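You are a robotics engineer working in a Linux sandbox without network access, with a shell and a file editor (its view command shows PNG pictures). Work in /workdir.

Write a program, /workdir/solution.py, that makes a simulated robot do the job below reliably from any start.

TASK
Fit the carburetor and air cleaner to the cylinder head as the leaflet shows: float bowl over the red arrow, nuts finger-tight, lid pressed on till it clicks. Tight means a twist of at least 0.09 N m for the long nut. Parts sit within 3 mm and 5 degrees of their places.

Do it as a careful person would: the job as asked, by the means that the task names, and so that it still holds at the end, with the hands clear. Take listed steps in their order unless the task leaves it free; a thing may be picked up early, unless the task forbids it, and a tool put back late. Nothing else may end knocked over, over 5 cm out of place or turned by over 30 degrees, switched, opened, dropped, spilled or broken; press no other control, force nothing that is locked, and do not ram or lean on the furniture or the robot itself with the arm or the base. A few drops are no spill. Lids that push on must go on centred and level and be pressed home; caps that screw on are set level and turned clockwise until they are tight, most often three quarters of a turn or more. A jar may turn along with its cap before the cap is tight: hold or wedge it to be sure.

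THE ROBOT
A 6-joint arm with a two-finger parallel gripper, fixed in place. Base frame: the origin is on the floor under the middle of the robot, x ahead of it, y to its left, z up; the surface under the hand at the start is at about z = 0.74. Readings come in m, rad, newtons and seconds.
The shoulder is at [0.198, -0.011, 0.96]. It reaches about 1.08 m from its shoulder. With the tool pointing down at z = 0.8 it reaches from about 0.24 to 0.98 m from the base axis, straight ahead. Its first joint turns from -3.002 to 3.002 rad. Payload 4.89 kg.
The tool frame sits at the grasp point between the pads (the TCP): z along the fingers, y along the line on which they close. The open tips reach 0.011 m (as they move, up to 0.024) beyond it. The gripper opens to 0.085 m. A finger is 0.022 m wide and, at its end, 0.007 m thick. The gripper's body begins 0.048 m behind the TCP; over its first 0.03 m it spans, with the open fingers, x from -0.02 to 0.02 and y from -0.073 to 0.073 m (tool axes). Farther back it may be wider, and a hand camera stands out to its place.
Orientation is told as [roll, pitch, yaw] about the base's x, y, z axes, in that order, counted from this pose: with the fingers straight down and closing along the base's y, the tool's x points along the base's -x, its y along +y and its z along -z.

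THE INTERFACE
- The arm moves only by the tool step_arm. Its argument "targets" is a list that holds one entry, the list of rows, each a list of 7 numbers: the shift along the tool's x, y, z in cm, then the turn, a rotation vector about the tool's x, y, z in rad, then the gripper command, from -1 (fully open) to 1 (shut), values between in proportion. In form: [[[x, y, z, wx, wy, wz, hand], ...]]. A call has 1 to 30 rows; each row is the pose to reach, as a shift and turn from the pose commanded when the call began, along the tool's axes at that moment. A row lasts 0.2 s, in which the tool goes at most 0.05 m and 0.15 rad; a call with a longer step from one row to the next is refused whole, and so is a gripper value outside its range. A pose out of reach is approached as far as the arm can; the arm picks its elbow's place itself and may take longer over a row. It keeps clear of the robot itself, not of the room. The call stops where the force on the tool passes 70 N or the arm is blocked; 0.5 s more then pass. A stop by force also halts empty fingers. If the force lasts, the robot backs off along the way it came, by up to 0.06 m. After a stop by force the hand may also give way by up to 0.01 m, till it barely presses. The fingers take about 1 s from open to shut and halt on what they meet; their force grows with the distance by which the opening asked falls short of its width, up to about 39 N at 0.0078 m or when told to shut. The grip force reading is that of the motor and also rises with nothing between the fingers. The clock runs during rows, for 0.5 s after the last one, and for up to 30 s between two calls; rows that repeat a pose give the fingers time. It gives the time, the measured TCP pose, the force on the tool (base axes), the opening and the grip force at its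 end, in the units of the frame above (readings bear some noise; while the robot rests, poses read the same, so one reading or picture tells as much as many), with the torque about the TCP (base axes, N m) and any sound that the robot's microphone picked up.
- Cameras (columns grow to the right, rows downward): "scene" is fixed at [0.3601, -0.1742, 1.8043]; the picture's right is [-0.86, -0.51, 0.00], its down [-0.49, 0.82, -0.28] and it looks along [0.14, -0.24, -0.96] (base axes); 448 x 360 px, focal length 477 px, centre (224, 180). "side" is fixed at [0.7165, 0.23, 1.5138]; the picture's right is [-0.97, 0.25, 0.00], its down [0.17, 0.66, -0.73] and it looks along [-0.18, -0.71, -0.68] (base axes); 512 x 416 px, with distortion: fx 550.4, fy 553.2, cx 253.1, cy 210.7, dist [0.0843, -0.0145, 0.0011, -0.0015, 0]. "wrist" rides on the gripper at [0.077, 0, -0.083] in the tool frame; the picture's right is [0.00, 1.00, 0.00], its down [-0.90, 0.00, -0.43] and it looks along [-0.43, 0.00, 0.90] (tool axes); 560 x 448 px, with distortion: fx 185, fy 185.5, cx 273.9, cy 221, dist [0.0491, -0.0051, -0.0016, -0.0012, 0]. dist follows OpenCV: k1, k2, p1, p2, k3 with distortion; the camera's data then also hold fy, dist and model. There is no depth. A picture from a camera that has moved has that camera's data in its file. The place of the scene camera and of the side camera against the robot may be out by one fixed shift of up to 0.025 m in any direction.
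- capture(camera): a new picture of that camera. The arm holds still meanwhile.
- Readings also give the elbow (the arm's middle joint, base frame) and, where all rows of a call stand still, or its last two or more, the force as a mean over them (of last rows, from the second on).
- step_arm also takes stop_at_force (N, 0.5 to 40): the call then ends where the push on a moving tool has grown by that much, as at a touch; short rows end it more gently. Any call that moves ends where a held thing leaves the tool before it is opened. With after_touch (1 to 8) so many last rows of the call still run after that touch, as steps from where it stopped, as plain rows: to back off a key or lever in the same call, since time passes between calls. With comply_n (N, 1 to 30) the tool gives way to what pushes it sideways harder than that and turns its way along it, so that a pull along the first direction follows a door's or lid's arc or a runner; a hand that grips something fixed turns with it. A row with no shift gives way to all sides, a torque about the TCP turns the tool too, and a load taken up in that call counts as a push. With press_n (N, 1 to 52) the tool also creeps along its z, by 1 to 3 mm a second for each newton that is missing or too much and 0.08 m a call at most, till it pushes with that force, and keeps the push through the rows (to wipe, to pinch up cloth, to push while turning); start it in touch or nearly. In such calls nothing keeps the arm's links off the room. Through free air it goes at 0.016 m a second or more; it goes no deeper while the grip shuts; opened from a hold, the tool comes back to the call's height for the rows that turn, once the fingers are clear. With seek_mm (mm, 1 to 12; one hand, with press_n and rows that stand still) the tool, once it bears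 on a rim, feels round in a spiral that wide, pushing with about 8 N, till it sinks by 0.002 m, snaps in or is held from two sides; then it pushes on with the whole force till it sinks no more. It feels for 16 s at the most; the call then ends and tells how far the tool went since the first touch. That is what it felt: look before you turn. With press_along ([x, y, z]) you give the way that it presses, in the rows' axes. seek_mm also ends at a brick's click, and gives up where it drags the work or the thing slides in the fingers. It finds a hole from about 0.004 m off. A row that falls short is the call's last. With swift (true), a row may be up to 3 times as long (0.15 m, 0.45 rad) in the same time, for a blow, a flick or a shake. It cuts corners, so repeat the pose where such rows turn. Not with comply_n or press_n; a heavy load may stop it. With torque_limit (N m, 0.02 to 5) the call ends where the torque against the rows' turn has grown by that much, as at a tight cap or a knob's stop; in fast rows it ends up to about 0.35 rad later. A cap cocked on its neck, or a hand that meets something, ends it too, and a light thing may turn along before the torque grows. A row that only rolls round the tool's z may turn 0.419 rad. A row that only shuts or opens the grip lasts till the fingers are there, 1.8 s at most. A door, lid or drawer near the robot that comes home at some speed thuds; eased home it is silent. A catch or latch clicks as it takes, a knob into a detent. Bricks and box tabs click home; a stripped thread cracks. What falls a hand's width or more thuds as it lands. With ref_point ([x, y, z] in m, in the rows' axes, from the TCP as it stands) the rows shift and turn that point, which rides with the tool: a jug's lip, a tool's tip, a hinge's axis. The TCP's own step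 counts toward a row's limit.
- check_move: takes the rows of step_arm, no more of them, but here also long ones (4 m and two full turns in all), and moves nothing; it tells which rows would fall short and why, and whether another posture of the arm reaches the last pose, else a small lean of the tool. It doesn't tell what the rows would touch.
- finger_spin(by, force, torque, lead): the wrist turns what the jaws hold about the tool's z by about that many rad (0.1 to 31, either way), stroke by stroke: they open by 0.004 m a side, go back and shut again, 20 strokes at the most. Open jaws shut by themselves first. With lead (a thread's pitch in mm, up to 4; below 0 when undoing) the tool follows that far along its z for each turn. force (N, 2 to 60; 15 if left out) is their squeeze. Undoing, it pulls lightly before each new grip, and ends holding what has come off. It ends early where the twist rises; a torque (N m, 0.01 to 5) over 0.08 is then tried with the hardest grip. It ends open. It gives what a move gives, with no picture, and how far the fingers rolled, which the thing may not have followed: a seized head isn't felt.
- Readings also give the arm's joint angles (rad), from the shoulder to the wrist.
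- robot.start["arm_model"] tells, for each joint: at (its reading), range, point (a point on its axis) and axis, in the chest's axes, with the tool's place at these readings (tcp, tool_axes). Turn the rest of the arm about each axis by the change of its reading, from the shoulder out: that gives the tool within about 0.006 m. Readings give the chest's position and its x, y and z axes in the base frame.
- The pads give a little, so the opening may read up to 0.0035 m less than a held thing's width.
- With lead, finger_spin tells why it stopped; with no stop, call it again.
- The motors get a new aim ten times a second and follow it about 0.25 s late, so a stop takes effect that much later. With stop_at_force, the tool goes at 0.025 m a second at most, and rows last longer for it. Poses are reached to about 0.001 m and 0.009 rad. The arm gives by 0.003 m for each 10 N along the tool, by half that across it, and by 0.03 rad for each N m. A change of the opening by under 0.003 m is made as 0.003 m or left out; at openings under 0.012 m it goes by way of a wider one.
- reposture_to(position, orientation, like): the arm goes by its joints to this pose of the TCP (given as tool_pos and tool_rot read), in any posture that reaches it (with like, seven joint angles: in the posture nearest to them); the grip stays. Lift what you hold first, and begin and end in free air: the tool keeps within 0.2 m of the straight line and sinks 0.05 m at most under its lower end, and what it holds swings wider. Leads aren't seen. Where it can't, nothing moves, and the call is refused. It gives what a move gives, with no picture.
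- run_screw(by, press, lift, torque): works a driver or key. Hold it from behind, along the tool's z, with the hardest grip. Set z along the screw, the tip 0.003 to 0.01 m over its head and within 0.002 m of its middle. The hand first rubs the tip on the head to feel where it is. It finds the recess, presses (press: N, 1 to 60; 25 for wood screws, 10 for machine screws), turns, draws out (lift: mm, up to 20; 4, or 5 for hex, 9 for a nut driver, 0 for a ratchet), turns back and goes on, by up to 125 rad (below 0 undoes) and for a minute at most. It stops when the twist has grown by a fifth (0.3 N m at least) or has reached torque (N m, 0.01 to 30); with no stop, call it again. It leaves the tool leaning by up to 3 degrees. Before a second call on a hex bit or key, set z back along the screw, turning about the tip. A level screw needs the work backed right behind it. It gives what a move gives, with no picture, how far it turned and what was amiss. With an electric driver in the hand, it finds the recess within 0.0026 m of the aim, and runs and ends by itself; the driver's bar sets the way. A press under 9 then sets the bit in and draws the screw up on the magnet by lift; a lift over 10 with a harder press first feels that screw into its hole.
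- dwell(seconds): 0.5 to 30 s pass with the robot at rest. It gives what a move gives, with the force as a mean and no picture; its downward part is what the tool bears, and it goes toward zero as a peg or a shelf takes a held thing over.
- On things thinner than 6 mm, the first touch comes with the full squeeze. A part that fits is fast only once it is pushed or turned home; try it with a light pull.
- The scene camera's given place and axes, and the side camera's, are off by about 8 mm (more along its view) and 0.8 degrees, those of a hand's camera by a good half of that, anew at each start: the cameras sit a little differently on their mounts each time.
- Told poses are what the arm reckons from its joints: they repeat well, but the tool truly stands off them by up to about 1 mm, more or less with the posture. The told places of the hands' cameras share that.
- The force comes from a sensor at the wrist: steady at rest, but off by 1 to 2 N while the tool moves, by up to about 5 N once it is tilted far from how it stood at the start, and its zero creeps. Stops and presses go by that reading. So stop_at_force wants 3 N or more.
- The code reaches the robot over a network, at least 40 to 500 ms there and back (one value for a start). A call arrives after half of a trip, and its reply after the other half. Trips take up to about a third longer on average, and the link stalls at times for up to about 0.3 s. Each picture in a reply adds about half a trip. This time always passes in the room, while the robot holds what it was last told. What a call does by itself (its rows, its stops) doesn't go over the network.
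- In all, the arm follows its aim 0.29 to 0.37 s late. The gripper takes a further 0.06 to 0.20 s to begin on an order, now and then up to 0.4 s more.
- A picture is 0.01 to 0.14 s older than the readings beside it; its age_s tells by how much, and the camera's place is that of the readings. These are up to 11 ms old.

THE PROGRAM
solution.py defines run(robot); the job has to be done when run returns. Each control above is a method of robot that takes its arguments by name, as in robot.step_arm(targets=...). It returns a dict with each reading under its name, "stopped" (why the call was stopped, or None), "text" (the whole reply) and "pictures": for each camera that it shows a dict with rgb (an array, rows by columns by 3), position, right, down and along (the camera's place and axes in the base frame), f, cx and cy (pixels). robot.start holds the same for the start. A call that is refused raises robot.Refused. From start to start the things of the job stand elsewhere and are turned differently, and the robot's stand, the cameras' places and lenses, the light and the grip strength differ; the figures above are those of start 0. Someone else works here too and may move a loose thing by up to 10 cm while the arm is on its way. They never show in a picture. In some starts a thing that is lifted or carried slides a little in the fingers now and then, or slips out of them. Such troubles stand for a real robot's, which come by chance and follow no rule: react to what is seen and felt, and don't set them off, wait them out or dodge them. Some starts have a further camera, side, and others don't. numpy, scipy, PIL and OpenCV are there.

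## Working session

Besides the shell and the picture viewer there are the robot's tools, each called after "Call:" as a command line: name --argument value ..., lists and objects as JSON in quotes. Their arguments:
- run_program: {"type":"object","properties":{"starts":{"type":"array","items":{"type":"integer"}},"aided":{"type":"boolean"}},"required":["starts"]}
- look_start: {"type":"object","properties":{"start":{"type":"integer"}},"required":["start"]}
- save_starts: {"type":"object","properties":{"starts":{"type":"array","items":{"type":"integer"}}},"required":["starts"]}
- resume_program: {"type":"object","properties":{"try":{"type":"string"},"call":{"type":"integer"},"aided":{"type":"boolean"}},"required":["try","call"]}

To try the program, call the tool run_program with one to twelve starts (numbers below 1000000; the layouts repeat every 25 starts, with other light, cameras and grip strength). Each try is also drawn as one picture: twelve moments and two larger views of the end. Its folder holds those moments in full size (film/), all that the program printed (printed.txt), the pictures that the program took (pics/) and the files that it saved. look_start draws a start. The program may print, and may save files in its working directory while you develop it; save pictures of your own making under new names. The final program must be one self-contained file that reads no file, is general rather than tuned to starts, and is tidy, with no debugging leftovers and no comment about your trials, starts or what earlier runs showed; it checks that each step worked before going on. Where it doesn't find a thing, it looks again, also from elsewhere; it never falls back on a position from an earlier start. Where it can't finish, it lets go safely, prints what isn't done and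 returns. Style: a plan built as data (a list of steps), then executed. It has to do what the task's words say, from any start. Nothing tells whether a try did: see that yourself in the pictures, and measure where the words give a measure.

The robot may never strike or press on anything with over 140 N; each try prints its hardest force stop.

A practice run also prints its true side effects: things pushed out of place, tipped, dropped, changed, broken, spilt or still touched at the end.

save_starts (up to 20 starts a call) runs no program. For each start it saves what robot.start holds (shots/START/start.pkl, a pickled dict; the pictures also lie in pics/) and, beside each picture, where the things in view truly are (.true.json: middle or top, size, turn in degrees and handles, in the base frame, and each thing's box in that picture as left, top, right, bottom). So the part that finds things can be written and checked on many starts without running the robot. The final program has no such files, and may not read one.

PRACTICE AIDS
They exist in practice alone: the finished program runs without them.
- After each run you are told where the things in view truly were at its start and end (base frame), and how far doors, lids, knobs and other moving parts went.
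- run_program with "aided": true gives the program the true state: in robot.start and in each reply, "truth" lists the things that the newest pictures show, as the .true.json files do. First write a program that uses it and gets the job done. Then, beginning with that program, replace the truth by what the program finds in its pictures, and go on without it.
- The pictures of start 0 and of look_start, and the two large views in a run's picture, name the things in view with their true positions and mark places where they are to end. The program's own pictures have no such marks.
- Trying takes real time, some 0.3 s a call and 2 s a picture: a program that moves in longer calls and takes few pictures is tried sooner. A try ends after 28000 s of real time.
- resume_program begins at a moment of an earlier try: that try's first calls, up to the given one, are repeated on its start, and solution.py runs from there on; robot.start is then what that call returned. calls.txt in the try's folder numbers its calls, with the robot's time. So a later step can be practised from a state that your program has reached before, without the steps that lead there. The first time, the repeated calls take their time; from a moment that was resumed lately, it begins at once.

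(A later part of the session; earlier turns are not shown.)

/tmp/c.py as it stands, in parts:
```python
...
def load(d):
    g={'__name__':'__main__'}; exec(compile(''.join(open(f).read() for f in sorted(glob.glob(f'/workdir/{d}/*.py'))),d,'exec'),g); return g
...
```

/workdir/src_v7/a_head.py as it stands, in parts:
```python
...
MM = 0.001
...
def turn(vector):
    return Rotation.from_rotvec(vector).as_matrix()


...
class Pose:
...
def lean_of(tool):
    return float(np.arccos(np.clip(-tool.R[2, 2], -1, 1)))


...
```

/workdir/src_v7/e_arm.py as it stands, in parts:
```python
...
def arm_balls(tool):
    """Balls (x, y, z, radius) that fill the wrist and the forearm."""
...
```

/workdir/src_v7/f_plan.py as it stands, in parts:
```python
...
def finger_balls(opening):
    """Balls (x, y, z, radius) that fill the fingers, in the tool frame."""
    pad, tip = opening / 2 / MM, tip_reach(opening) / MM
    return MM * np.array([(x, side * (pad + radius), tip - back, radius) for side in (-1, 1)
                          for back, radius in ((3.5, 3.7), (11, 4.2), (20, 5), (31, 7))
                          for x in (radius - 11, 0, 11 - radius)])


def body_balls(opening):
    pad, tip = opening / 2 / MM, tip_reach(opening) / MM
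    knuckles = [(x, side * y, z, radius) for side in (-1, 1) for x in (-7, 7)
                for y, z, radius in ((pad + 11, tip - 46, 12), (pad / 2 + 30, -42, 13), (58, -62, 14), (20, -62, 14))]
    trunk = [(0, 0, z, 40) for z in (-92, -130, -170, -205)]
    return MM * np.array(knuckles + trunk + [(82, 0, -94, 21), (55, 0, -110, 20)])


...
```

```bash
cd /workdir && ls runs | tail -30; cat dev/log.sh; grep -n "resume" -r dev/*.py | head
```

```text
055_start217
055_start219
055_start221
055_start24
055_start3
055_start5
056_start213
056_start219
056_start300
056_start301
056_start302
056_start304
056_start307
056_start309
056_start312
056_start314
056_start315
056_start318
057_start303
057_start305
057_start306
057_start308
057_start310
057_start311
057_start316
057_start318
057_start320
057_start322
057_start323
057_start324
#!/bin/bash
# short digest of a run: dev/log.sh 024_start0
for d in "$@"; do echo "== $d"; grep -v "creep free\|there (\|reply:   [0-9]\|   grip\|^.*spot .* [123]  (.*\] 0\.[5-9]" /workdir/runs/$d/dbg.txt | awk '
/   hold/ { if (match($0,/hold \(([-0-9.]+) ([-0-9.]+)\) ([-0-9.]+) share ([0-9.]+)/,m)) { if (m[1]*m[1]+m[2]*m[2]<0.5 && m[3]*m[3]<0.0004 && m[4]>0.55 && !/TWIST/) next } }
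/  SEATED|let go|choose \(True, 0\.[0-9]*, [0-9.]*, .lean., 0\.[0-5]|rose to the torque/ { next }
{ print }' | cut -c1-165; done
```

Call:
run_program --starts '[322,400,401,402,403,404,405,406,407,408,409,410]' --aided true

```text
start 322: the program ran to its end; ended at 1413 s after 544 calls; force stops 0; side effects: none; picture: runs/058_start322/film.png
truly, at the start (base frame, m): port gasket middle [0.591, -0.175, 0.755], turned -98.0 degrees; insulator block middle [0.667, -0.009, 0.747], turned 58.0 degrees; carburetor gasket middle [0.656, -0.185, 0.755], turned -98.0 degrees; carburetor middle [0.863, -0.161, 0.766], turned 49.0 degrees; spacer plate middle [0.72, -0.194, 0.756], turned -98.0 degrees; air cleaner base middle [0.176, -0.555, 0.746], turned 9.0 degrees; pleated filter middle [0.36, -0.746, 0.754], turned -127.0 degrees; foam pad middle [0.499, -0.394, 0.744], turned 137.0 degrees; long nut middle [0.412, -0.434, 0.747], turned -107.0 degrees; long nut middle [0.46, -0.477, 0.747], turned -27.0 degrees; air cleaner lid middle [0.551, -0.589, 0.761], turned -132.0 degrees
truly, at the end (base frame, m): port gasket middle [0.612, -0.329, 0.805], turned -135.0 degrees; insulator block middle [0.62, -0.338, 0.812], turned -135.0 degrees; carburetor gasket middle [0.612, -0.329, 0.82], turned -134.0 degrees; carburetor middle [0.6, -0.322, 0.847], turned -135.0 degrees; spacer plate middle [0.611, -0.329, 0.875], turned -135.0 degrees; air cleaner base middle [0.612, -0.329, 0.883], turned -136.0 degrees; pleated filter middle [0.612, -0.329, 0.895], turned 44.0 degrees; foam pad middle [0.612, -0.328, 0.913], turned 45.0 degrees; long nut middle [0.627, -0.314, 0.89], turned 58.0 degrees; long nut middle [0.596, -0.344, 0.89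], turned 97.0 degrees; air cleaner lid middle [0.612, -0.329, 0.902], turned 44.0 degrees; gasket stand middle [0.655, -0.185, 0.747], turned -98.0 degrees; carburetor leaflet middle [0.828, -0.578, 0.873], turned -131.0 degrees
port gasket: fitted
insulator block: fitted
carburetor gasket: fitted
carburetor: fitted
spacer plate: fitted
air cleaner base: fitted
long nut: fitted
long nut: fitted
pleated filter: fitted
foam pad: fitted
air cleaner lid: fitted

start 400: the program ran to its end; ended at 1347 s after 551 calls; force stops 0; side effects: none; picture: runs/058_start400/film.png
truly, at the start (base frame, m): port gasket middle [0.648, -0.263, 0.755], turned -125.0 degrees; insulator block middle [0.844, -0.29, 0.747], turned -170.0 degrees; carburetor gasket middle [0.702, -0.299, 0.755], turned -125.0 degrees; carburetor middle [0.54, -0.23, 0.766], turned -161.0 degrees; spacer plate middle [0.755, -0.336, 0.756], turned -125.0 degrees; air cleaner base middle [0.354, -0.468, 0.746], turned -21.0 degrees; pleated filter middle [0.525, -0.573, 0.754], turned -55.0 degrees; foam pad middle [0.211, -0.57, 0.744], turned 56.0 degrees; long nut middle [0.599, -0.481, 0.747], turned -63.0 degrees; long nut middle [0.311, -0.68, 0.747], turned 88.0 degrees; air cleaner lid middle [0.358, -0.793, 0.761], turned 115.0 degrees; gasket stand middle [0.702, -0.299, 0.747], turned -125.0 degrees
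truly, at the end (base frame, m): port gasket middle [0.576, -0.365, 0.805], turned -137.0 degrees; insulator block middle [0.585, -0.372, 0.812], turned -135.0 degrees; carburetor gasket middle [0.576, -0.364, 0.82], turned -135.0 degrees; carburetor middle [0.565, -0.357, 0.847], turned -135.0 degrees; spacer plate middle [0.577, -0.365, 0.875], turned -135.0 degrees; air cleaner base middle [0.577, -0.364, 0.883], turned -136.0 degrees; pleated filter middle [0.577, -0.364, 0.895], turned -135.0 degrees; foam pad middle [0.577, -0.365, 0.913], turned 45.0 degrees; long nut middle [0.561, -0.379, 0.89], turned 34.0 degrees; long nut middle [0.591, -0.349, 0.89], turned 63.0 degrees; air cleaner lid middle [0.577, -0.364, 0.902], turned 45.0 degrees; gasket stand middle [0.701, -0.299, 0.747], turned -125.0 degrees; carburetor leaflet middle [0.794, -0.634, 0.873], turned -135.0 degrees
port gasket: fitted
insulator block: fitted
carburetor gasket: fitted
carburetor: fitted
spacer plate: fitted
air cleaner base: fitted
long nut: fitted
long nut: fitted
pleated filter: fitted
foam pad: fitted
air cleaner lid: fitted

start 401: the program ran to its end; ended at 2092 s after 853 calls; force stops 0; side effects: none; picture: runs/058_start401/film.png
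truly, at the start (base frame, m): port gasket middle [0.72, 0.373, 0.755], turned -112.0 degrees; insulator block middle [0.895, 0.551, 0.747], turned -127.0 degrees; carburetor gasket middle [0.781, 0.349, 0.755], turned -112.0 degrees; carburetor middle [0.624, 0.369, 0.766], turned 27.0 degrees; spacer plate middle [0.841, 0.325, 0.756], turned -112.0 degrees; air cleaner base middle [0.595, 0.065, 0.746], turned 101.0 degrees; pleated filter middle [0.732, -0.135, 0.754], turned 63.0 degrees; foam pad middle [0.929, 0.019, 0.744], turned -144.0 degrees; long nut middle [0.856, 0.159, 0.747], turned 16.0 degrees; long nut middle [0.852, -0.066, 0.747], turned 75.0 degrees; air cleaner lid middle [0.955, -0.19, 0.761], turned -51.0 degrees
truly, at the end (base frame, m): port gasket middle [0.765, 0.2, 0.805], turned -90.0 degrees; insulator block middle [0.778, 0.2, 0.812], turned -89.0 degrees; carburetor gasket middle [0.765, 0.2, 0.82], turned -90.0 degrees; carburetor middle [0.752, 0.198, 0.847], turned -90.0 degrees; spacer plate middle [0.765, 0.2, 0.875], turned -90.0 degrees; air cleaner base middle [0.765, 0.2, 0.883], turned -90.0 degrees; pleated filter middle [0.765, 0.2, 0.895], turned 90.0 degrees; foam pad middle [0.765, 0.2, 0.913], turned -90.0 degrees; long nut middle [0.765, 0.179, 0.89], turned 105.0 degrees; long nut middle [0.765, 0.222, 0.89], turned 139.0 degrees; air cleaner lid middle [0.826, -0.214, 0.761], turned -81.0 degrees; masking tape middle [1.12, -0.25, 0.752], turned -90.0 degrees; length of timber middle [0.99, -0.485, 0.759], turned -3.0 degrees; carburetor leaflet middle [1.113, 0.11, 0.873], turned -90.0 degrees
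port gasket: fitted
insulator block: fitted
carburetor gasket: fitted
carburetor: fitted
spacer plate: fitted
air cleaner base: fitted
long nut: fitted
long nut: fitted
pleated filter: fitted
foam pad: fitted
air cleaner lid: it slipped in the fingers
air cleaner lid: it slipped in the fingers
air cleaner lid: the arm fell short of a pose
air cleaner lid: the arm fell short of a pose
air cleaner lid: the arm fell short of a pose
air cleaner lid: the arm fell short of a pose
air cleaner lid: the arm fell short of a pose
air cleaner lid: the arm fell short of a pose
air cleaner lid: the arm fell short of a pose
air cleaner lid: the arm fell short of a pose
air cleaner lid: the arm fell short of a pose
air cleaner lid: the arm fell short of a pose
air cleaner lid: the arm fell short of a pose
air cleaner lid: the arm fell short of a pose
Stopped: the air cleaner lid could not be fitted.  Not done: air cleaner lid.

start 402: the program ran to its end; ended at 1347 s after 541 calls; force stops 0; side effects: none; picture: runs/058_start402/film.png
truly, at the start (base frame, m): port gasket middle [0.521, 0.273, 0.755], turned -56.0 degrees; insulator block middle [0.717, 0.516, 0.747], turned 90.0 degrees; carburetor gasket middle [0.575, 0.31, 0.755], turned -56.0 degrees; carburetor middle [0.725, 0.198, 0.766], turned 2.0 degrees; spacer plate middle [0.628, 0.347, 0.756], turned -56.0 degrees; air cleaner base middle [0.496, -0.013, 0.746], turned 93.0 degrees; pleated filter middle [0.733, 0.068, 0.754], turned -136.0 degrees; foam pad middle [0.438, -0.213, 0.744], turned 27.0 degrees; long nut middle [0.752, -0.185, 0.747], turned 27.0 degrees; long nut middle [0.613, -0.297, 0.747], turned 111.0 degrees; air cleaner lid middle [0.816, -0.296, 0.761], turned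 163.0 degrees
truly, at the end (base frame, m): port gasket middle [0.615, 0.15, 0.805], turned -90.0 degrees; insulator block middle [0.627, 0.15, 0.812], turned -89.0 degrees; carburetor gasket middle [0.615, 0.15, 0.82], turned -91.0 degrees; carburetor middle [0.603, 0.147, 0.847], turned -91.0 degrees; spacer plate middle [0.616, 0.149, 0.875], turned -90.0 degrees; air cleaner base middle [0.615, 0.149, 0.883], turned -90.0 degrees; pleated filter middle [0.616, 0.149, 0.895], turned -90.0 degrees; foam pad middle [0.615, 0.149, 0.913], turned 90.0 degrees; long nut middle [0.615, 0.128, 0.89], turned 110.0 degrees; long nut middle [0.615, 0.171, 0.89], turned 111.0 degrees; air cleaner lid middle [0.615, 0.149, 0.902], turned -90.0 degrees; gasket stand middle [0.574, 0.31, 0.747], turned -56.0 degrees; carburetor leaflet middle [0.955, 0.027, 0.873], turned -87.0 degrees
port gasket: fitted
insulator block: fitted
carburetor gasket: fitted
carburetor: fitted
spacer plate: fitted
air cleaner base: fitted
long nut: fitted
long nut: fitted
pleated filter: fitted
foam pad: fitted
air cleaner lid: fitted

start 403: the program ran to its end; ended at 768 s after 386 calls; force stops 0; side effects: none; picture: runs/058_start403/film.png
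truly, at the start (base frame, m): port gasket middle [0.778, -0.296, 0.755], turned -136.0 degrees; insulator block middle [0.696, -0.248, 0.747], turned -14.0 degrees; carburetor gasket middle [0.823, -0.343, 0.755], turned -136.0 degrees; carburetor middle [0.936, -0.221, 0.766], turned 31.0 degrees; spacer plate middle [0.869, -0.39, 0.756], turned -136.0 degrees; air cleaner base middle [0.481, -0.584, 0.746], turned 105.0 degrees; pleated filter middle [0.252, -0.679, 0.754], turned -84.0 degrees; foam pad middle [0.279, -0.446, 0.744], turned -13.0 degrees; long nut middle [0.433, -0.829, 0.747], turned 43.0 degrees; long nut middle [0.441, -0.71, 0.747], turned -10.0 degrees; air cleaner lid middle [0.515, -0.875, 0.761], turned -138.0 degrees
truly, at the end (base frame, m): port gasket middle [0.683, -0.399, 0.805], turned -135.0 degrees; insulator block middle [0.691, -0.408, 0.812], turned -135.0 degrees; carburetor gasket middle [0.683, -0.4, 0.82], turned -135.0 degrees; carburetor middle [0.672, -0.392, 0.847], turned -136.0 degrees; spacer plate middle [0.683, -0.4, 0.875], turned -135.0 degrees; air cleaner base middle [0.682, -0.4, 0.883], turned -135.0 degrees; pleated filter middle [0.252, -0.679, 0.754], turned -84.0 degrees; foam pad middle [0.279, -0.446, 0.744], turned -13.0 degrees; long nut middle [0.433, -0.829, 0.747], turned 43.0 degrees; long nut middle [0.485, -0.577, 0.747], turned -179.0 degrees; air cleaner lid middle [0.515, -0.875, 0.761], turned -138.0 degrees; carburetor leaflet middle [0.794, -0.691, 0.873], turned -130.0 degrees; gasket stand middle [0.823, -0.343, 0.747], turned -136.0 degrees
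port gasket: fitted
insulator block: fitted
carburetor gasket: fitted
carburetor: fitted
spacer plate: fitted
air cleaner base: fitted
long nut: it slipped in the fingers
CRASH ValueError('cannot reshape array of size 0 into shape (0,newaxis,2)')

start 404: the program ran to its end; ended at 1348 s after 575 calls; force stops 0; side effects: none; picture: runs/058_start404/film.png
truly, at the start (base frame, m): port gasket middle [0.57, 0.306, 0.755], turned -109.0 degrees; insulator block middle [0.705, 0.428, 0.747], turned 104.0 degrees; carburetor gasket middle [0.632, 0.285, 0.755], turned -109.0 degrees; carburetor middle [0.847, 0.478, 0.766], turned 62.0 degrees; spacer plate middle [0.693, 0.264, 0.756], turned -109.0 degrees; air cleaner base middle [0.529, 0.048, 0.746], turned -157.0 degrees; pleated filter middle [0.871, -0.347, 0.754], turned 22.0 degrees; foam pad middle [0.574, -0.27, 0.744], turned -157.0 degrees; long nut middle [0.791, 0.101, 0.747], turned 102.0 degrees; long nut middle [0.735, -0.05, 0.747], turned 58.0 degrees; air cleaner lid middle [0.792, -0.165, 0.761], turned -96.0 degrees
truly, at the end (base frame, m): port gasket middle [0.665, 0.15, 0.805], turned -90.0 degrees; insulator block middle [0.677, 0.149, 0.812], turned -90.0 degrees; carburetor gasket middle [0.665, 0.15, 0.82], turned -90.0 degrees; carburetor middle [0.653, 0.148, 0.847], turned -91.0 degrees; spacer plate middle [0.665, 0.15, 0.875], turned 89.0 degrees; air cleaner base middle [0.665, 0.15, 0.883], turned -90.0 degrees; pleated filter middle [0.665, 0.15, 0.895], turned 91.0 degrees; foam pad middle [0.665, 0.15, 0.913], turned -90.0 degrees; long nut middle [0.665, 0.129, 0.89], turned 138.0 degrees; long nut middle [0.665, 0.172, 0.89], turned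 112.0 degrees; air cleaner lid middle [0.665, 0.15, 0.902], turned 90.0 degrees; gasket stand middle [0.634, 0.284, 0.747], turned -109.0 degrees; carburetor leaflet middle [0.98, 0.135, 0.873], turned -82.0 degrees
port gasket: fitted
insulator block: fitted
carburetor gasket: fitted
carburetor: fitted
spacer plate: fitted
air cleaner base: fitted
long nut: fitted
long nut: fitted
pleated filter: fitted
foam pad: fitted
air cleaner lid: fitted

start 405: the program ran to its end; ended at 1649 s after 617 calls; force stops 0; side effects: none; picture: runs/058_start405/film.png
truly, at the start (base frame, m): port gasket middle [0.655, 0.564, 0.755], turned -97.0 degrees; insulator block middle [0.829, 0.29, 0.747], turned -45.0 degrees; carburetor gasket middle [0.72, 0.556, 0.755], turned -97.0 degrees; carburetor middle [0.934, 0.622, 0.766], turned 161.0 degrees; spacer plate middle [0.784, 0.548, 0.756], turned -97.0 degrees; air cleaner base middle [0.562, 0.237, 0.746], turned -109.0 degrees; pleated filter middle [0.862, -0.062, 0.754], turned -93.0 degrees; foam pad middle [0.563, 0.387, 0.744], turned 78.0 degrees; long nut middle [0.565, 0.061, 0.747], turned 52.0 degrees; long nut middle [0.67, 0.161, 0.747], turned -151.0 degrees; air cleaner lid middle [0.767, 0.151, 0.761], turned 125.0 degrees
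truly, at the end (base frame, m): port gasket middle [0.716, 0.35, 0.805], turned -90.0 degrees; insulator block middle [0.727, 0.35, 0.812], turned -90.0 degrees; carburetor gasket middle [0.716, 0.35, 0.82], turned -91.0 degrees; carburetor middle [0.703, 0.347, 0.847], turned -90.0 degrees; spacer plate middle [0.715, 0.35, 0.875], turned -90.0 degrees; air cleaner base middle [0.715, 0.349, 0.883], turned -90.0 degrees; pleated filter middle [0.715, 0.349, 0.895], turned 90.0 degrees; foam pad middle [0.715, 0.35, 0.913], turned 90.0 degrees; long nut middle [0.715, 0.371, 0.89], turned 168.0 degrees; long nut middle [0.715, 0.328, 0.89], turned 170.0 degrees; air cleaner lid middle [0.715, 0.349, 0.902], turned -90.0 degrees; gasket stand middle [0.719, 0.556, 0.747], turned -97.0 degrees; carburetor leaflet middle [1.062, 0.286, 0.873], turned -90.0 degrees
port gasket: fitted
insulator block: fitted
carburetor gasket: fitted
carburetor: fitted
spacer plate: fitted
air cleaner base: fitted
long nut: fitted
long nut: fitted
pleated filter: fitted
foam pad: it slipped in the fingers
foam pad: fitted
air cleaner lid: fitted

start 406: the program ran to its end; ended at 996 s after 434 calls; force stops 0; side effects: none; picture: runs/058_start406/film.png
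truly, at the start (base frame, m): port gasket middle [0.711, 0.475, 0.755], turned -94.0 degrees; insulator block middle [0.538, 0.426, 0.747], turned -31.0 degrees; carburetor gasket middle [0.776, 0.471, 0.755], turned -94.0 degrees; carburetor middle [0.912, 0.569, 0.766], turned 169.0 degrees; spacer plate middle [0.841, 0.467, 0.756], turned -94.0 degrees; air cleaner base middle [0.536, 0.251, 0.746], turned 123.0 degrees; pleated filter middle [0.831, -0.071, 0.754], turned 112.0 degrees; foam pad middle [0.66, 0.145, 0.744], turned 72.0 degrees; long nut middle [0.832, 0.366, 0.747], turned -140.0 degrees; long nut middle [0.731, -0.03, 0.747], turned -112.0 degrees; air cleaner lid middle [0.879, 0.073, 0.761], turned -79.0 degrees
truly, at the end (base frame, m): port gasket middle [0.715, 0.35, 0.805], turned -90.0 degrees; insulator block middle [0.727, 0.351, 0.812], turned -90.0 degrees; carburetor gasket middle [0.715, 0.35, 0.82], turned -89.0 degrees; carburetor middle [0.702, 0.347, 0.847], turned -90.0 degrees; spacer plate middle [0.715, 0.35, 0.875], turned -90.0 degrees; air cleaner base middle [0.715, 0.35, 0.883], turned -90.0 degrees; pleated filter middle [0.831, -0.071, 0.754], turned 112.0 degrees; foam pad middle [0.66, 0.145, 0.744], turned 72.0 degrees; long nut middle [0.832, 0.366, 0.747], turned -140.0 degrees; long nut middle [0.715, 0.372, 0.89], turned 156.0 degrees; air cleaner lid middle [0.879, 0.073, 0.761], turned -79.0 degrees; gasket stand middle [0.775, 0.471, 0.747], turned -94.0 degrees; carburetor leaflet middle [1.059, 0.27, 0.873], turned -90.0 degrees; hank of rope middle [1.09, 0.77, 0.784], turned -84.0 degrees
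port gasket: fitted
insulator block: fitted
carburetor gasket: fitted
carburetor: fitted
spacer plate: fitted
air cleaner base: fitted
long nut: fitted
long nut: it is no longer where it was seen
CRASH ValueError('cannot reshape array of size 0 into shape (0,newaxis,2)')

start 407: the program ran to its end; ended at 1401 s after 603 calls; force stops 0; side effects: none; picture: runs/058_start407/film.png
truly, at the start (base frame, m): port gasket middle [0.805, -0.19, 0.755], turned -159.0 degrees; insulator block middle [1.043, -0.268, 0.747], turned 126.0 degrees; carburetor gasket middle [0.829, -0.251, 0.755], turned -159.0 degrees; carburetor middle [0.964, -0.406, 0.766], turned 44.0 degrees; spacer plate middle [0.852, -0.311, 0.756], turned -159.0 degrees; air cleaner base middle [0.527, -0.613, 0.746], turned 167.0 degrees; pleated filter middle [0.381, -0.722, 0.754], turned 94.0 degrees; foam pad middle [0.809, -0.509, 0.744], turned -1.0 degrees; long nut middle [0.486, -0.709, 0.747], turned 151.0 degrees; long nut middle [0.502, -0.889, 0.747], turned 92.0 degrees; air cleaner lid middle [0.464, -0.386, 0.761], turned 111.0 degrees
truly, at the end (base frame, m): port gasket middle [0.682, -0.4, 0.805], turned -135.0 degrees; insulator block middle [0.691, -0.408, 0.812], turned -135.0 degrees; carburetor gasket middle [0.683, -0.399, 0.82], turned -136.0 degrees; carburetor middle [0.672, -0.393, 0.847], turned -135.0 degrees; spacer plate middle [0.683, -0.4, 0.875], turned -135.0 degrees; air cleaner base middle [0.682, -0.4, 0.883], turned -135.0 degrees; pleated filter middle [0.682, -0.401, 0.895], turned -134.0 degrees; foam pad middle [0.683, -0.399, 0.913], turned 45.0 degrees; long nut middle [0.698, -0.384, 0.89], turned 66.0 degrees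; long nut middle [0.667, -0.415, 0.89], turned 125.0 degrees; air cleaner lid middle [0.682, -0.4, 0.902], turned -135.0 degrees; gasket stand middle [0.829, -0.25, 0.747], turned -159.0 degrees; carburetor leaflet middle [0.869, -0.705, 0.873], turned -135.0 degrees
port gasket: fitted
insulator block: fitted
carburetor gasket: fitted
carburetor: fitted
spacer plate: fitted
air cleaner base: fitted
long nut: fitted
long nut: fitted
pleated filter: fitted
foam pad: it slipped in the fingers
foam pad: fitted
air cleaner lid: fitted

start 408: the program ran to its end; ended at 1514 s after 665 calls; force stops 0; side effects: none; picture: runs/058_start408/film.png
truly, at the start (base frame, m): port gasket middle [0.573, 0.493, 0.755], turned -104.0 degrees; insulator block middle [0.662, 0.706, 0.747], turned 6.0 degrees; carburetor gasket middle [0.636, 0.477, 0.755], turned -104.0 degrees; carburetor middle [0.707, 0.608, 0.766], turned 107.0 degrees; spacer plate middle [0.699, 0.461, 0.756], turned -104.0 degrees; air cleaner base middle [0.487, 0.343, 0.746], turned 102.0 degrees; pleated filter middle [0.593, 0.091, 0.754], turned -46.0 degrees; foam pad middle [0.718, 0.118, 0.744], turned -88.0 degrees; long nut middle [0.643, 0.218, 0.747], turned 94.0 degrees; long nut middle [0.841, -0.019, 0.747], turned -21.0 degrees; air cleaner lid middle [0.637, -0.078, 0.761], turned -133.0 degrees
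truly, at the end (base frame, m): port gasket middle [0.615, 0.35, 0.805], turned -90.0 degrees; insulator block middle [0.627, 0.35, 0.812], turned -90.0 degrees; carburetor gasket middle [0.615, 0.35, 0.82], turned -90.0 degrees; carburetor middle [0.603, 0.347, 0.847], turned -90.0 degrees; spacer plate middle [0.616, 0.349, 0.875], turned -90.0 degrees; air cleaner base middle [0.615, 0.349, 0.883], turned 90.0 degrees; pleated filter middle [0.615, 0.349, 0.895], turned 90.0 degrees; foam pad middle [0.616, 0.35, 0.913], turned 91.0 degrees; long nut middle [0.615, 0.372, 0.89], turned 145.0 degrees; long nut middle [0.615, 0.329, 0.89], turned 155.0 degrees; air cleaner lid middle [0.615, 0.349, 0.902], turned -90.0 degrees; gasket stand middle [0.635, 0.477, 0.747], turned -105.0 degrees; carburetor leaflet middle [0.96, 0.286, 0.873], turned -91.0 degrees
port gasket: fitted
insulator block: fitted
carburetor gasket: fitted
carburetor: fitted
spacer plate: the fingers missed it
spacer plate: fitted
air cleaner base: fitted
long nut: fitted
long nut: fitted
pleated filter: fitted
foam pad: fitted
air cleaner lid: fitted

start 409: the program ran to its end; ended at 1387 s after 572 calls; force stops 0; side effects: none; picture: runs/058_start409/film.png
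truly, at the start (base frame, m): port gasket middle [0.749, -0.174, 0.755], turned -145.0 degrees; insulator block middle [0.888, -0.164, 0.747], turned -53.0 degrees; carburetor gasket middle [0.786, -0.228, 0.755], turned -145.0 degrees; carburetor middle [0.784, -0.046, 0.766], turned 142.0 degrees; spacer plate middle [0.824, -0.281, 0.756], turned -145.0 degrees; air cleaner base middle [0.611, -0.417, 0.746], turned 135.0 degrees; pleated filter middle [0.501, -0.569, 0.754], turned -74.0 degrees; foam pad middle [0.351, -0.347, 0.744], turned 62.0 degrees; long nut middle [0.55, -0.514, 0.747], turned 0.0 degrees; long nut middle [0.58, -0.723, 0.747], turned 159.0 degrees; air cleaner lid middle [0.481, -0.742, 0.761], turned 149.0 degrees; gasket stand middle [0.786, -0.227, 0.747], turned -145.0 degrees
truly, at the end (base frame, m): port gasket middle [0.647, -0.293, 0.805], turned -135.0 degrees; insulator block middle [0.655, -0.303, 0.812], turned -137.0 degrees; carburetor gasket middle [0.648, -0.294, 0.82], turned -136.0 degrees; carburetor middle [0.637, -0.287, 0.847], turned -135.0 degrees; spacer plate middle [0.647, -0.294, 0.875], turned -135.0 degrees; air cleaner base middle [0.648, -0.293, 0.883], turned -135.0 degrees; pleated filter middle [0.648, -0.293, 0.895], turned 45.0 degrees; foam pad middle [0.647, -0.294, 0.913], turned -135.0 degrees; long nut middle [0.662, -0.278, 0.89], turned 78.0 degrees; long nut middle [0.632, -0.309, 0.89], turned 95.0 degrees; air cleaner lid middle [0.648, -0.293, 0.902], turned -135.0 degrees; gasket stand middle [0.786, -0.227, 0.747], turned -145.0 degrees; carburetor leaflet middle [0.83, -0.594, 0.873], turned -135.0 degrees
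port gasket: fitted
insulator block: fitted
carburetor gasket: fitted
carburetor: fitted
spacer plate: fitted
air cleaner base: fitted
long nut: fitted
long nut: fitted
pleated filter: fitted
foam pad: fitted
air cleaner lid: fitted

start 410: the program ran to its end; ended at 1412 s after 602 calls; force stops 0; side effects: none; picture: runs/058_start410/film.png
truly, at the start (base frame, m): port gasket middle [0.754, -0.137, 0.755], turned -142.0 degrees; insulator block middle [0.726, -0.029, 0.747], turned -139.0 degrees; carburetor gasket middle [0.794, -0.188, 0.755], turned -142.0 degrees; carburetor middle [0.92, -0.133, 0.766], turned 132.0 degrees; spacer plate middle [0.834, -0.24, 0.756], turned -142.0 degrees; air cleaner base middle [0.359, -0.587, 0.746], turned -175.0 degrees; pleated filter middle [0.561, -0.342, 0.754], turned 126.0 degrees; foam pad middle [0.646, -0.493, 0.744], turned -96.0 degrees; long nut middle [0.488, -0.438, 0.747], turned 2.0 degrees; long nut middle [0.554, -0.613, 0.747], turned -100.0 degrees; air cleaner lid middle [0.506, -0.74, 0.761], turned -141.0 degrees
truly, at the end (base frame, m): port gasket middle [0.718, -0.294, 0.805], turned -133.0 degrees; insulator block middle [0.727, -0.303, 0.812], turned -135.0 degrees; carburetor gasket middle [0.718, -0.293, 0.82], turned -135.0 degrees; carburetor middle [0.707, -0.287, 0.847], turned -135.0 degrees; spacer plate middle [0.717, -0.294, 0.875], turned 45.0 degrees; air cleaner base middle [0.717, -0.294, 0.883], turned -135.0 degrees; pleated filter middle [0.717, -0.294, 0.895], turned -135.0 degrees; foam pad middle [0.718, -0.294, 0.913], turned 45.0 degrees; long nut middle [0.733, -0.278, 0.89], turned 139.0 degrees; long nut middle [0.703,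 -0.309, 0.89], turned 119.0 degrees; air cleaner lid middle [0.717, -0.294, 0.902], turned 45.0 degrees; gasket stand middle [0.794, -0.188, 0.747], turned -142.0 degrees; carburetor leaflet middle [0.894, -0.599, 0.873], turned -135.0 degrees
port gasket: fitted
insulator block: fitted
carburetor gasket: fitted
carburetor: fitted
spacer plate: fitted
air cleaner base: fitted
long nut: fitted
long nut: fitted
pleated filter: fitted
foam pad: fitted
air cleaner lid: fitted
```

```bash
cd /workdir; tail -22 runs/058_start403/dbg.txt | cut -c1-200; dev/log.sh 058_start401 | head -40 | cut -c1-400; grep -A3 "short: at" runs/058_start401/dbg.txt | head -20 | cut -c1-600
```

```text
    try: r=f(*a,**k)
           ~^^^^^^^^
  File "solution.py", line 1501, in look_round
    seen = self.sight(step, wide, Sheet(middle, radius, radius, pitch), self.supports(step, middle, 0.1))[0]
           ~~~~~~~~~~^^^^^^^^^^^^^^^^^^^^^^^^^^^^^^^^^^^^^^^^^^^^^^^^^^^^^^^^^^^^^^^^^^^^^^^^^^^^^^^^^^^^
  File "solution.py", line 2046, in _sight
    _S['all']=[]; t=_t.process_time(); R=_sp(j,step,v,*a,**k); r=R[0]; m=step.model
                                         ~~~^^^^^^^^^^^^^^^^^
  File "solution.py", line 1466, in sight
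    return spot(model, lies, views, sheet, self.bench, slack, avoid, supports, slanted)
  File "solution.py", line 890, in spot
    like = nut_likeness(seen.pose, views, bench, supports) if model is NUT else seen.like
           ~~~~~~~~~~~~^^^^^^^^^^^^^^^^^^^^^^^^^^^^^^^^^^^
  File "solution.py", line 852, in nut_likeness
    colours = colours_at(around[gap(known, sight_lines).min(0) > 0.0015], [view], bench)
  File "solution.py", line 687, in colours_at
    row[view.sees(pixels)] = (tint(view.sample(view.log, pixels)) - bench)[view.sees(pixels)]
                                   ~~~~~~~~~~~^^^^^^^^^^^^^^^^^^
  File "solution.py", line 203, in sample
    grid = pixels.astype(np.float32).reshape(len(pixels), -1, 2)
ValueError: cannot reshape array of size 0 into shape (0,newaxis,2)

== 058_start401
[80s p12] SURVEY [-0.56  -1.206 -3.948  1.243  3.364  2.249] 0.7399 (764.0 199.6 739.1) rv(0.001 0.000 -1.571) 0.81 13 missing []
[136s p18]     creep TOUCH (-0.0 0.4 135.3) -0.3 3.3
[698s p71]     reply: stopped in row 2: touch as was asked; the co   (-21.5 -0.1 148.0) [1.4, 0.4, 0.4] 0.0137
[698s p71]     creep TOUCH (-21.5 -0.1 148.0) -0.2 0.5 0.0 -0.1 -0.3 0.0
[934s p78]   choose (False, 2.06, 0.0138, 'lean', 0.0)
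[970s p81]   free place (882.9 167.9 740.5) rv(0.000 0.000 2.365)
[1123s p94]   NOT SEATED long nut (21.8 -0.1 166.1) rv(3.141 -0.002 -0.020) 0.76 TRUE (765 179 896) y180 t180
[1123s p94]   choose (False, 2.37, 0.014, 'lean', 0.84) RESCUE (13.3 2.5 11.3) slope 0.04
[1172s p97]   free place (722.9 87.9 758.4) rv(0.000 0.000 2.378)
[1226s p100]   choose (True, 1.25, 0.0138, 'lean', 0.52)
[1284s p105]     reply: stopped in row 2: touch as was asked; the co   (21.7 0.2 148.0) [1.6, 0.7, 0.7] 0.0137
[1284s p105]     creep TOUCH (21.7 0.2 148.0) -0.1 0.1 0.3 0.5 -0.1 0.6
[1594s p123]    hold (0.0 1.0) -0.002 share 0.83 0.84 n=130 TRUE (1.0 0.5 5.3) tilt 0
[1602s p124]    hold (-0.0 1.1) -0.004 share 0.82 0.82 n=130 TRUE (0.3 -1.6 4.9) tilt 0
[1615s p125]    hold (-0.0 1.1) -0.004 share 0.87 0.87 n=130 TRUE (0.3 -1.0 4.5) tilt 0
[1664s p132]    hold (0.0 6.0) -0.004 share 0.47 0.73 n=128 TRUE (-0.4 -1.4 22.2) tilt 0
[1668s p132]     reply: stopped in row 5: the held thing left the to   (379.0 136.6 146.7) [0.2, 0.6, 0.0] 0.0556
[1668s p132] !! TROUBLE move it slipped in the fingers
[1668s p132]   recover air cleaner lid held (900.6 -179.4 930.8)
[1694s p135] spot air cleaner lid 3 FALLEN (875.2 -226.4 769.8) [90 -0 -77] 0.83 w25.0 /12.7 26s TRUE (855 -231 770) y-77 t90
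[1747s p138] spot air cleaner lid 4 FALLEN (875.2 -226.3 770.0) [90 0 -77] 0.83 w32.8 /17.3 35s TRUE (855 -231 770) y-77 t90
[1747s p138]   choose (False, 2.9, 0.043, 'lean', 0.0) RESCUE (-0.0 38.3 21.5) slope -0.0
[1801s p141]     reply: stopped in row 7: the held thing left the to   (426.3 110.8 75.3) [0.5, 0.6, -0.6] 0.0389
[1801s p141] !! TROUBLE move it slipped in the fingers
[1801s p141]   recover air cleaner lid held (853.9 -231.4 853.0)
[1825s p144] spot air cleaner lid 3 FALLEN (825.7 -233.3 782.2) [-179 -0 102] 0.66 w20.0 /16.0 25s TRUE (827 -233 761) y-78 t180
[1878s p147] spot air cleaner lid 4 FALLEN (825.6 -233.4 782.2) [-180 0 -78] 0.66 w28.2 /20.7 35s TRUE (827 -233 761) y-78 t180
[1878s p147]   choose (False, 3.78, 0.06, 'lean', 0.98) RESCUE (-43.9 0.0 17.5) slope -0.0
[1936s p150]   free place (819.4 -196.2 787.1) rv(0.583 0.723 -1.267)
[1955s p150]     reply: stopped in row 2: touch as was asked; the co   (395.6 55.3 48.7) [2.4, -0.3, 1.4] 0.0599
[1955s p150]     creep TOUCH (395.6 55.3 48.7) 0.3 0.2 1.0
[1961s p150] !! TROUBLE move the arm fell short of a pose
[1961s p150]    short: at (813.2 -170.6 839.6) rv(1.227 1.512 -0.929) goal (811.0 -157.8 848.8) rv(1.224 1.518 -0.930) gap (0.015972513390859575, 0.00524391449663053
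[1961s p150]     would fall short: row 1 (row 1: the arm would meet the robot's body; short by 0.016 m and 0.0 rad; no clear posture reaches the last pose from here;
[1961s p150]   recover air cleaner lid  (813.2 -170.6 839.6)
[1965s p150] !! TROUBLE move the arm fell short of a pose
[1965s p150]    short: at (813.3 -170.7 848.3) rv(1.227 1.512 -0.929) goal (813.2 -170.6 869.6) rv(1.227 1.512 -0.929) gap (0.02130046947839412, 0.0) q [-0.108, 1.12
[1965s p150]     would fall short: row 1 (row 1: the arm would meet the robot's body; short by 0.021 m and 0.0 rad; no clear posture reaches the last pose from here;
[1969s p150] !! TROUBLE move the arm fell short of a pose
[1961s p150]    short: at (813.2 -170.6 839.6) rv(1.227 1.512 -0.929) goal (811.0 -157.8 848.8) rv(1.224 1.518 -0.930) gap (0.015972513390859575, 0.005243914496630535) q [-0.108, 1.141, 0.0, 1.333, 3.328, 2.726, 0.679] post (-0.09161930590242662, 0.7040637072766336) 0.6358106363776292
[1961s p150]     would fall short: row 1 (row 1: the arm would meet the robot's body; short by 0.016 m and 0.0 rad; no clear posture reaches the last pose from here; it does with the tool turned by [0.262, 0.052, 0.0] rad about the base axes)
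[1961s p150]   recover air cleaner lid  (813.2 -170.6 839.6)
[1965s p150] !! TROUBLE move the arm fell short of a pose
[1965s p150]    short: at (813.3 -170.7 848.3) rv(1.227 1.512 -0.929) goal (813.2 -170.6 869.6) rv(1.227 1.512 -0.929) gap (0.02130046947839412, 0.0) q [-0.108, 1.126, 0.0, 1.34, 3.318, 2.726, 0.679] post (-0.10947997882863171, 0.6768811187743248) 0.6360518678265398
[1965s p150]     would fall short: row 1 (row 1: the arm would meet the robot's body; short by 0.021 m and 0.0 rad; no clear posture reaches the last pose from here; it does with the tool turned by [0.262, 0.052, 0.0] rad about the base axes)
[1969s p150] !! TROUBLE move the arm fell short of a pose
[1969s p150]    short: at (813.3 -170.7 848.2) rv(1.227 1.512 -0.929) goal (813.3 -170.7 860.0) rv(1.227 1.512 -0.929) gap (0.011810746398297822, 0.0) q [-0.108, 1.126, 0.0, 1.34, 3.318, 2.726, 0.679] post (-0.10960753506669017, 0.67667403618511) 0.6377614781712623
[1969s p150]     would fall short: row 1 (row 1: the arm would meet the robot's body; short by 0.012 m and 0.0 rad; no clear posture reaches the last pose from here; it does with the tool turned by [0.262, 0.052, 0.0] rad about the base axes)
[1973s p150] !! TROUBLE move the arm fell short of a pose
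[1973s p150]    short: at (813.3 -170.7 848.3) rv(1.227 1.512 -0.929) goal (813.3 -170.7 860.0) rv(1.227 1.512 -0.929) gap (0.011710746398297722, 0.0) q [-0.108, 1.126, 0.0, 1.34, 3.318, 2.726, 0.679] post (-0.10960753506669017, 0.67667403618511) 0.6377614781712623
[1973s p150]     would fall short: row 1 (row 1: the arm would meet the robot's body; short by 0.012 m and 0.0 rad; no clear posture reaches the last pose from here; it does with the tool turned by [0.262, 0.052, 0.0] rad about the base axes)
[1973s p150]   recover air cleaner lid  (813.3 -170.7 848.3)
[1976s p150] !! TROUBLE move the arm fell short of a pose
[1976s p150]    short: at (813.3 -170.7 848.2) rv(1.227 1.512 -0.929) goal (813.3 -170.7 878.3) rv(1.227 1.512 -0.929) gap (0.030100000000000127, 0.0) q [-0.108, 1.126, 0.0, 1.34, 3.318, 2.726, 0.679] post (-0.10960753506669017, 0.67667403618511) 0.6348288587163753
[1976s p150]     would fall short: row 1 (row 1: the arm would meet the robot's body; short by 0.03 m and 0.0 rad; no clear posture reaches the last pose from here; it does with the tool turned by [0.262, 0.052, 0.0] rad about the base axes)
[1980s p150] !! TROUBLE move the arm fell short of a pose
[1980s p150]    short: at (813.3 -170.7 848.2) rv(1.227 1.512 -0.929) goal (813.3 -170.7 860.0) rv(1.227 1.512 -0.929) gap (0.011810746398297822, 0.0) q [-0.108, 1.126, 0.0, 1.34, 3.318, 2.726, 0.679] post (-0.10960753506669017, 0.67667403618511) 0.6377614781712623
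[1980s p150]     would fall short: row 1 (row 1: the arm would meet the robot's body; short by 0.012 m and 0.0 rad; no clear posture reaches the last pose from here; it does with the tool turned by [0.262, 0.052, 0.0] rad about the base axes)
[1984s p150] !! TROUBLE move the arm fell short of a pose
```

```bash
cd /workdir && cat src/b_view.py
```

```text
# ---------------------------------------------------------------- pictures

def hand_blocks(opening):
    """Corners of convex blocks that cover what the hand camera sees of the hand (tool frame)."""
    tip, pad = tip_reach(opening) / MM, opening / 2 / MM
    sections = [[(11, pad, pad + 7.5, tip), (11, pad, pad + 14, tip - 38)],
                [(18, pad + 1, pad + 12, tip - 42), (19.5, 6, 22, -62)],
                [(14, pad + 6, pad + 24, tip - 44), (12, 45, 72, -75)],
                [(18, 0, 30, -50), (38, 0, 42, -85)]]
    for side in (-1, 1):
        for block in sections:
            yield MM * np.array([(x, side * y, z) for half, inner, outer, z in block
                                 for x in (-half, half) for y in (inner, outer)])


def told_place(picture):
    left, _, right = np.linalg.svd(np.column_stack([picture[key] for key in ("right", "down", "along")]))
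    return Pose(np.array(picture["position"], float), left @ right)


class View:
    """A picture with its camera.  `fix` is the camera's true offset from its told place."""

    def __init__(self, picture, fix=np.zeros(6), tool=None, opening=0.085):
        self.rgb = np.asarray(picture["rgb"])
        self.log = np.log(self.rgb.astype(np.float32) + 12)
        self.soft = cv2.GaussianBlur(np.sqrt(self.rgb.astype(np.float32) + 12) / 8, (0, 0), 0.6)
        self.told = told_place(picture)
        self.focal = np.array([picture["f"], picture.get("fy", picture["f"])])
        self.centre = np.array([picture["cx"], picture["cy"]]) - 0.5
        self.lens = np.array(picture.get("dist", np.zeros(5)), float)
        self.tool, self.opening = tool, opening
        self.correct(fix)

    def correct(self, fix):
        self.camera = self.told @ Pose(fix[:3], turn(fix[3:6]))
        self.free = np.zeros(self.rgb.shape[:2], np.uint8)
        self.free[3:-3, 3:-3] = 1
        if self.tool is not None:
            for block in hand_blocks(self.opening):
                share = np.linspace(0, 1, 8)[:, None, None, None]
                edges = (block[:, None] * share + block[None] * (1 - share)).reshape(-1, 3)
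                hull = cv2.convexHull(np.round(self.project(self.tool(edges))).astype(np.int32))
                cv2.fillConvexPoly(self.free, hull, 0)
            self.free = cv2.erode(self.free, np.ones((5, 5)))

    def bend(self, x, y):
        k1, k2, p1, p2, k3 = self.lens
        r2 = np.minimum(x * x + y * y, 5)
        gain = 1 + r2 * (k1 + r2 * (k2 + r2 * k3))
        return np.stack([x * gain + 2 * p1 * x * y + p2 * (r2 + 2 * x * x),
                         y * gain + p1 * (r2 + 2 * y * y) + 2 * p2 * x * y], -1)

    def project(self, points):
        local = (np.asarray(points) - self.camera.p) @ self.camera.R
        depth = np.maximum(local[..., 2], 1e-3)
        x, y = np.clip(local[..., 0] / depth, -9, 9), np.clip(local[..., 1] / depth, -9, 9)
        return self.bend(x, y) * self.focal + self.centre

    def rays(self, pixels):
        target = (np.asarray(pixels, float) - self.centre) / self.focal
        guess = target.copy()
        for _ in range(12):
            guess += target - self.bend(guess[..., 0], guess[..., 1])
        return np.concatenate([guess, np.ones_like(guess[..., :1])], -1)

    @staticmethod
    def sample(image, pixels):
        grid = pixels.astype(np.float32).reshape(len(pixels), -1, 2)
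        values = cv2.remap(image, grid[..., 0], grid[..., 1], cv2.INTER_LINEAR)
        return values.reshape(pixels.shape[:-1] + image.shape[2:])

    def sees(self, pixels):
        return self.sample(self.free, pixels) > 0


class Sheet:
    """A level grid of points, on which pictures are laid out as if seen from straight above."""

    def __init__(self, middle, half_x, half_y, step, yaw=0.0):
        self.frame, self.step = Pose.flat(at_height(middle, 0), yaw), step
        self.half = np.array([round(half_x / step), round(half_y / step)])
        self.cells = np.stack(np.meshgrid(*[np.arange(2 * n + 1) for n in self.half]), -1)

    def point(self, cells, z):
        flat = (np.asarray(cells) - self.half) * self.step
        return self.frame(np.concatenate([flat, np.full_like(flat[..., :1], z)], -1))

    def cell(self, points):
        cells = np.round(self.frame.inverse()(points)[..., :2] / self.step).astype(np.int32) + self.half
        return np.clip(cells, 0, 2 * self.half)

    def lay(self, view, z):
        """The picture's log colours on the plane at height z, and how sharply each cell is seen."""
        points = self.point(self.cells, z)
        pixels = view.project(points)
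        seen = cv2.erode(view.sees(pixels).astype(np.uint8), np.ones((5, 5)))
        drop = max(view.camera.p[2] - z, 0.0)
        sharpness = view.focal[0] * MM * drop / np.sum((points - view.camera.p) ** 2, -1)
        return view.sample(view.log, pixels), (seen * sharpness).astype(np.float32)


class Region:
    """A part of the bench, marked on a sheet."""

    def __init__(self, sheet, marks):
        inward, outward = (cv2.distanceTransform(np.uint8(mask), cv2.DIST_L2, 5) for mask in (marks, ~marks))
        self.sheet, self.gaps = sheet, (outward - inward) * sheet.step

    def distance(self, points):
        cells = self.sheet.cell(points)
        return self.gaps[cells[..., 1], cells[..., 0]]


def grain_matches(views, sheet, z, levels):
    """Points of the bench's grain followed from each picture into each other one."""
    laid = []
    for view in views:
        colours, sharpness = sheet.lay(view, z)
        grey = colours.mean(-1)
        grain = cv2.GaussianBlur(grey, (0, 0), 1.0) - cv2.GaussianBlur(grey, (0, 0), 6.0)
        usable = cv2.erode((sharpness > 0.25).astype(np.uint8), np.ones((25, 25)))
        laid.append((np.clip(128 + 600 * grain, 0, 255).astype(np.uint8), usable))
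    for i, (first, mask_i) in enumerate(laid):
        for j, (second, mask_j) in enumerate(laid[:i]):
            start = cv2.goodFeaturesToTrack(first, 120, 0.002, 20, mask=mask_i & mask_j, blockSize=9)
            if start is None:
                continue
            track = dict(winSize=(25, 25), maxLevel=levels)
            end, there, misfit = cv2.calcOpticalFlowPyrLK(first, second, start, None, **track)
            back, home, _ = cv2.calcOpticalFlowPyrLK(second, first, end, None, **track)
            good = ((there & home > 0) & (misfit < 14) & (np.linalg.norm(back - start, axis=2) < 0.5)).ravel()
            if good.sum() > 3:
                rays = [views[k].camera.inverse()(sheet.point(cells[good, 0], z))
                        for k, cells in ((i, start), (j, end))]
                yield views[i], rays[0], views[j], rays[1]
                yield views[j], rays[1], views[i], rays[0]


def calibrate(views, middle):
    """The hand camera's offset and the bench's height that make all pictures of the bench agree."""
    sheet = Sheet(middle, 0.24, 0.24, 0.001)
    state = np.r_[np.zeros(6), BENCH_Z]
    for levels, scales in ((3, (3.0, 1.0, 0.3)), (0, (0.3,)), (0, (0.2,))):
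        matches = list(grain_matches(views, sheet, state[6], levels))
        if sum(len(match[1]) for match in matches) < 200:
            raise Trouble("the hand camera could not be calibrated")

        def misfit(x):
            offset = Pose(x[:3], turn(x[3:6]))
            errors = [x[:3] / 0.02, x[3:6] / 0.05, [(x[6] - BENCH_Z) / 0.01]]
            for one, rays, other, seen in matches:
                camera = one.told @ offset
                rays = rays @ camera.R.T
                local = (other.told @ offset).inverse()(camera.p + rays * (x[6] - camera.p[2]) / rays[:, 2:])
                errors.append(((local / local[:, 2:] - seen / seen[:, 2:])[:, :2] * other.focal).ravel())
            return np.concatenate(errors)

        for scale in scales:
            state = least_squares(misfit, state, loss="cauchy", f_scale=scale, x_scale=MM).x
        for view in views:
            view.correct(state[:6])
    return state[:6], state[6]
```

```bash
cd /workdir && grep -l "robot's body" runs/*/dbg.txt; grep -h "would fall short" runs/*/dbg.txt | sed 's/^[^w]*//; s/[0-9.]\+/N/g' | cut -c1-140 | sort | uniq -c | sort -rn | head; cat > dev/t41.py <<'E'
exec(open('/workdir/dev/rv.py').read())
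np.set_printoptions(precision=3,suppress=True,linewidth=200)
for p,rv in (((813.2,-170.6,839.6),(1.227,1.512,-0.929)),((813.3,-170.7,848.3),(1.227,1.512,-0.929)),((811.0,-157.8,848.8),(1.224,1.518,-.930))):
    t=Pose(np.array(p)*MM,turn(np.array(rv)))
    A=arm_balls(t); B=np.vstack([body_balls(.07),finger_balls(.07)])
    d=np.linalg.norm(t(B[:,:3])[:,None]-A[None,:,:3],axis=2)-B[:,3:]-A[None,:,3]
    d=d[:,3:]
    i,k=np.unravel_index(d.argmin(),d.shape)
    print(lean_of(t),t.R[:,2],t.R[:,0],d.min(),B[i],k+3, d.min(0))
E
python3 dev/t41.py; python3 - <<'E'
import pickle
s=pickle.load(open('/workdir/shots/1/start.pkl','rb'))
import pprint; pprint.pprint(s['arm_model'])
E
```

```text
runs/030_start0/dbg.txt
runs/033_start9/dbg.txt
runs/058_start401/dbg.txt
     37 would fall short: row N (row N: the arm would meet the robot's body; short by N m and N rad; no clear posture reaches the last pose from her
      1 would fall short: row N (row N: the arm would meet the robot's body; short by N m and N rad; another posture of the arm reaches the last pos
      1 would fall short: row N (row N: the arm can't take that pose from this posture; short by N m and N rad; no clear posture reaches the last po
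      1 would fall short: row N (row N: joint N at its end (N is at the shoulder); short by N m and N rad; no clear posture reaches the last pose fr
1.3020277102838065 [ 0.203 -0.942 -0.266] [-0.051  0.261 -0.964] 0.01448830693669239 [ 0.    0.   -0.13  0.04] 4 [0.016 0.014 0.029 0.036 0.046 0.058 0.072 0.087 0.104 0.122 0.139 0.158 0.177 0.197 0.217 0.237 0.258 0.279 0.3  ]
1.3020277102838065 [ 0.203 -0.942 -0.266] [-0.051  0.261 -0.964] 0.014493225161515653 [ 0.    0.   -0.13  0.04] 4 [0.016 0.014 0.029 0.036 0.046 0.059 0.072 0.088 0.105 0.122 0.14  0.159 0.178 0.198 0.218 0.238 0.259 0.28  0.301]
1.299791228417729 [ 0.205 -0.942 -0.268] [-0.057  0.262 -0.964] 0.013903332642702333 [ 0.007 -0.058 -0.062  0.014] 4 [0.016 0.014 0.029 0.036 0.046 0.059 0.073 0.089 0.106 0.124 0.142 0.16  0.18  0.199 0.22  0.24  0.261 0.282 0.303]
{'at': [0.6428, -0.22497, 0.0, 1.87012, 1.64515, 1.57115, 0.64263],
 'axis': [[0.0, 0.0, 1.0],
          [-0.5994, 0.8004, 0.0],
          [0.0, 0.0, 0.0],
          [-0.5994, 0.8004, 0.0],
          [0.5994, -0.8004, 0.0],
          [-0.8004, -0.5994, -0.0001],
          [0.0003, -0.0003, -1.0]],
 'point': [[0.06, 0.0, 0.0],
           [-0.0227, 0.1105, 0.0],
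           [-0.0227, 0.1105, 0.0],
           [-0.0201, -0.0512, 0.4143],
           [0.2928, 0.1831, 0.3852],
           [0.2167, 0.2847, 0.3852],
           [0.2967, 0.3447, 0.2852]],
 'range': [[-2.96706, 2.96706],
           [-1.65806, 1.95477],
           [0.0, 0.0],
           [0.03491, 2.86234],
           [-1.15192, 4.76475],
           [-2.96706, 2.96706],
           [-3.05433, 3.05433]],
 'slides': [False, False, False, False, False, False, False],
 'tcp': [0.2968, 0.3446, 0.1431],
 'tool_axes': [[-1.0, -0.0002, -0.0003],
               [-0.0002, 1.0, -0.0003],
               [0.0003, -0.0003, -1.0]]}
```

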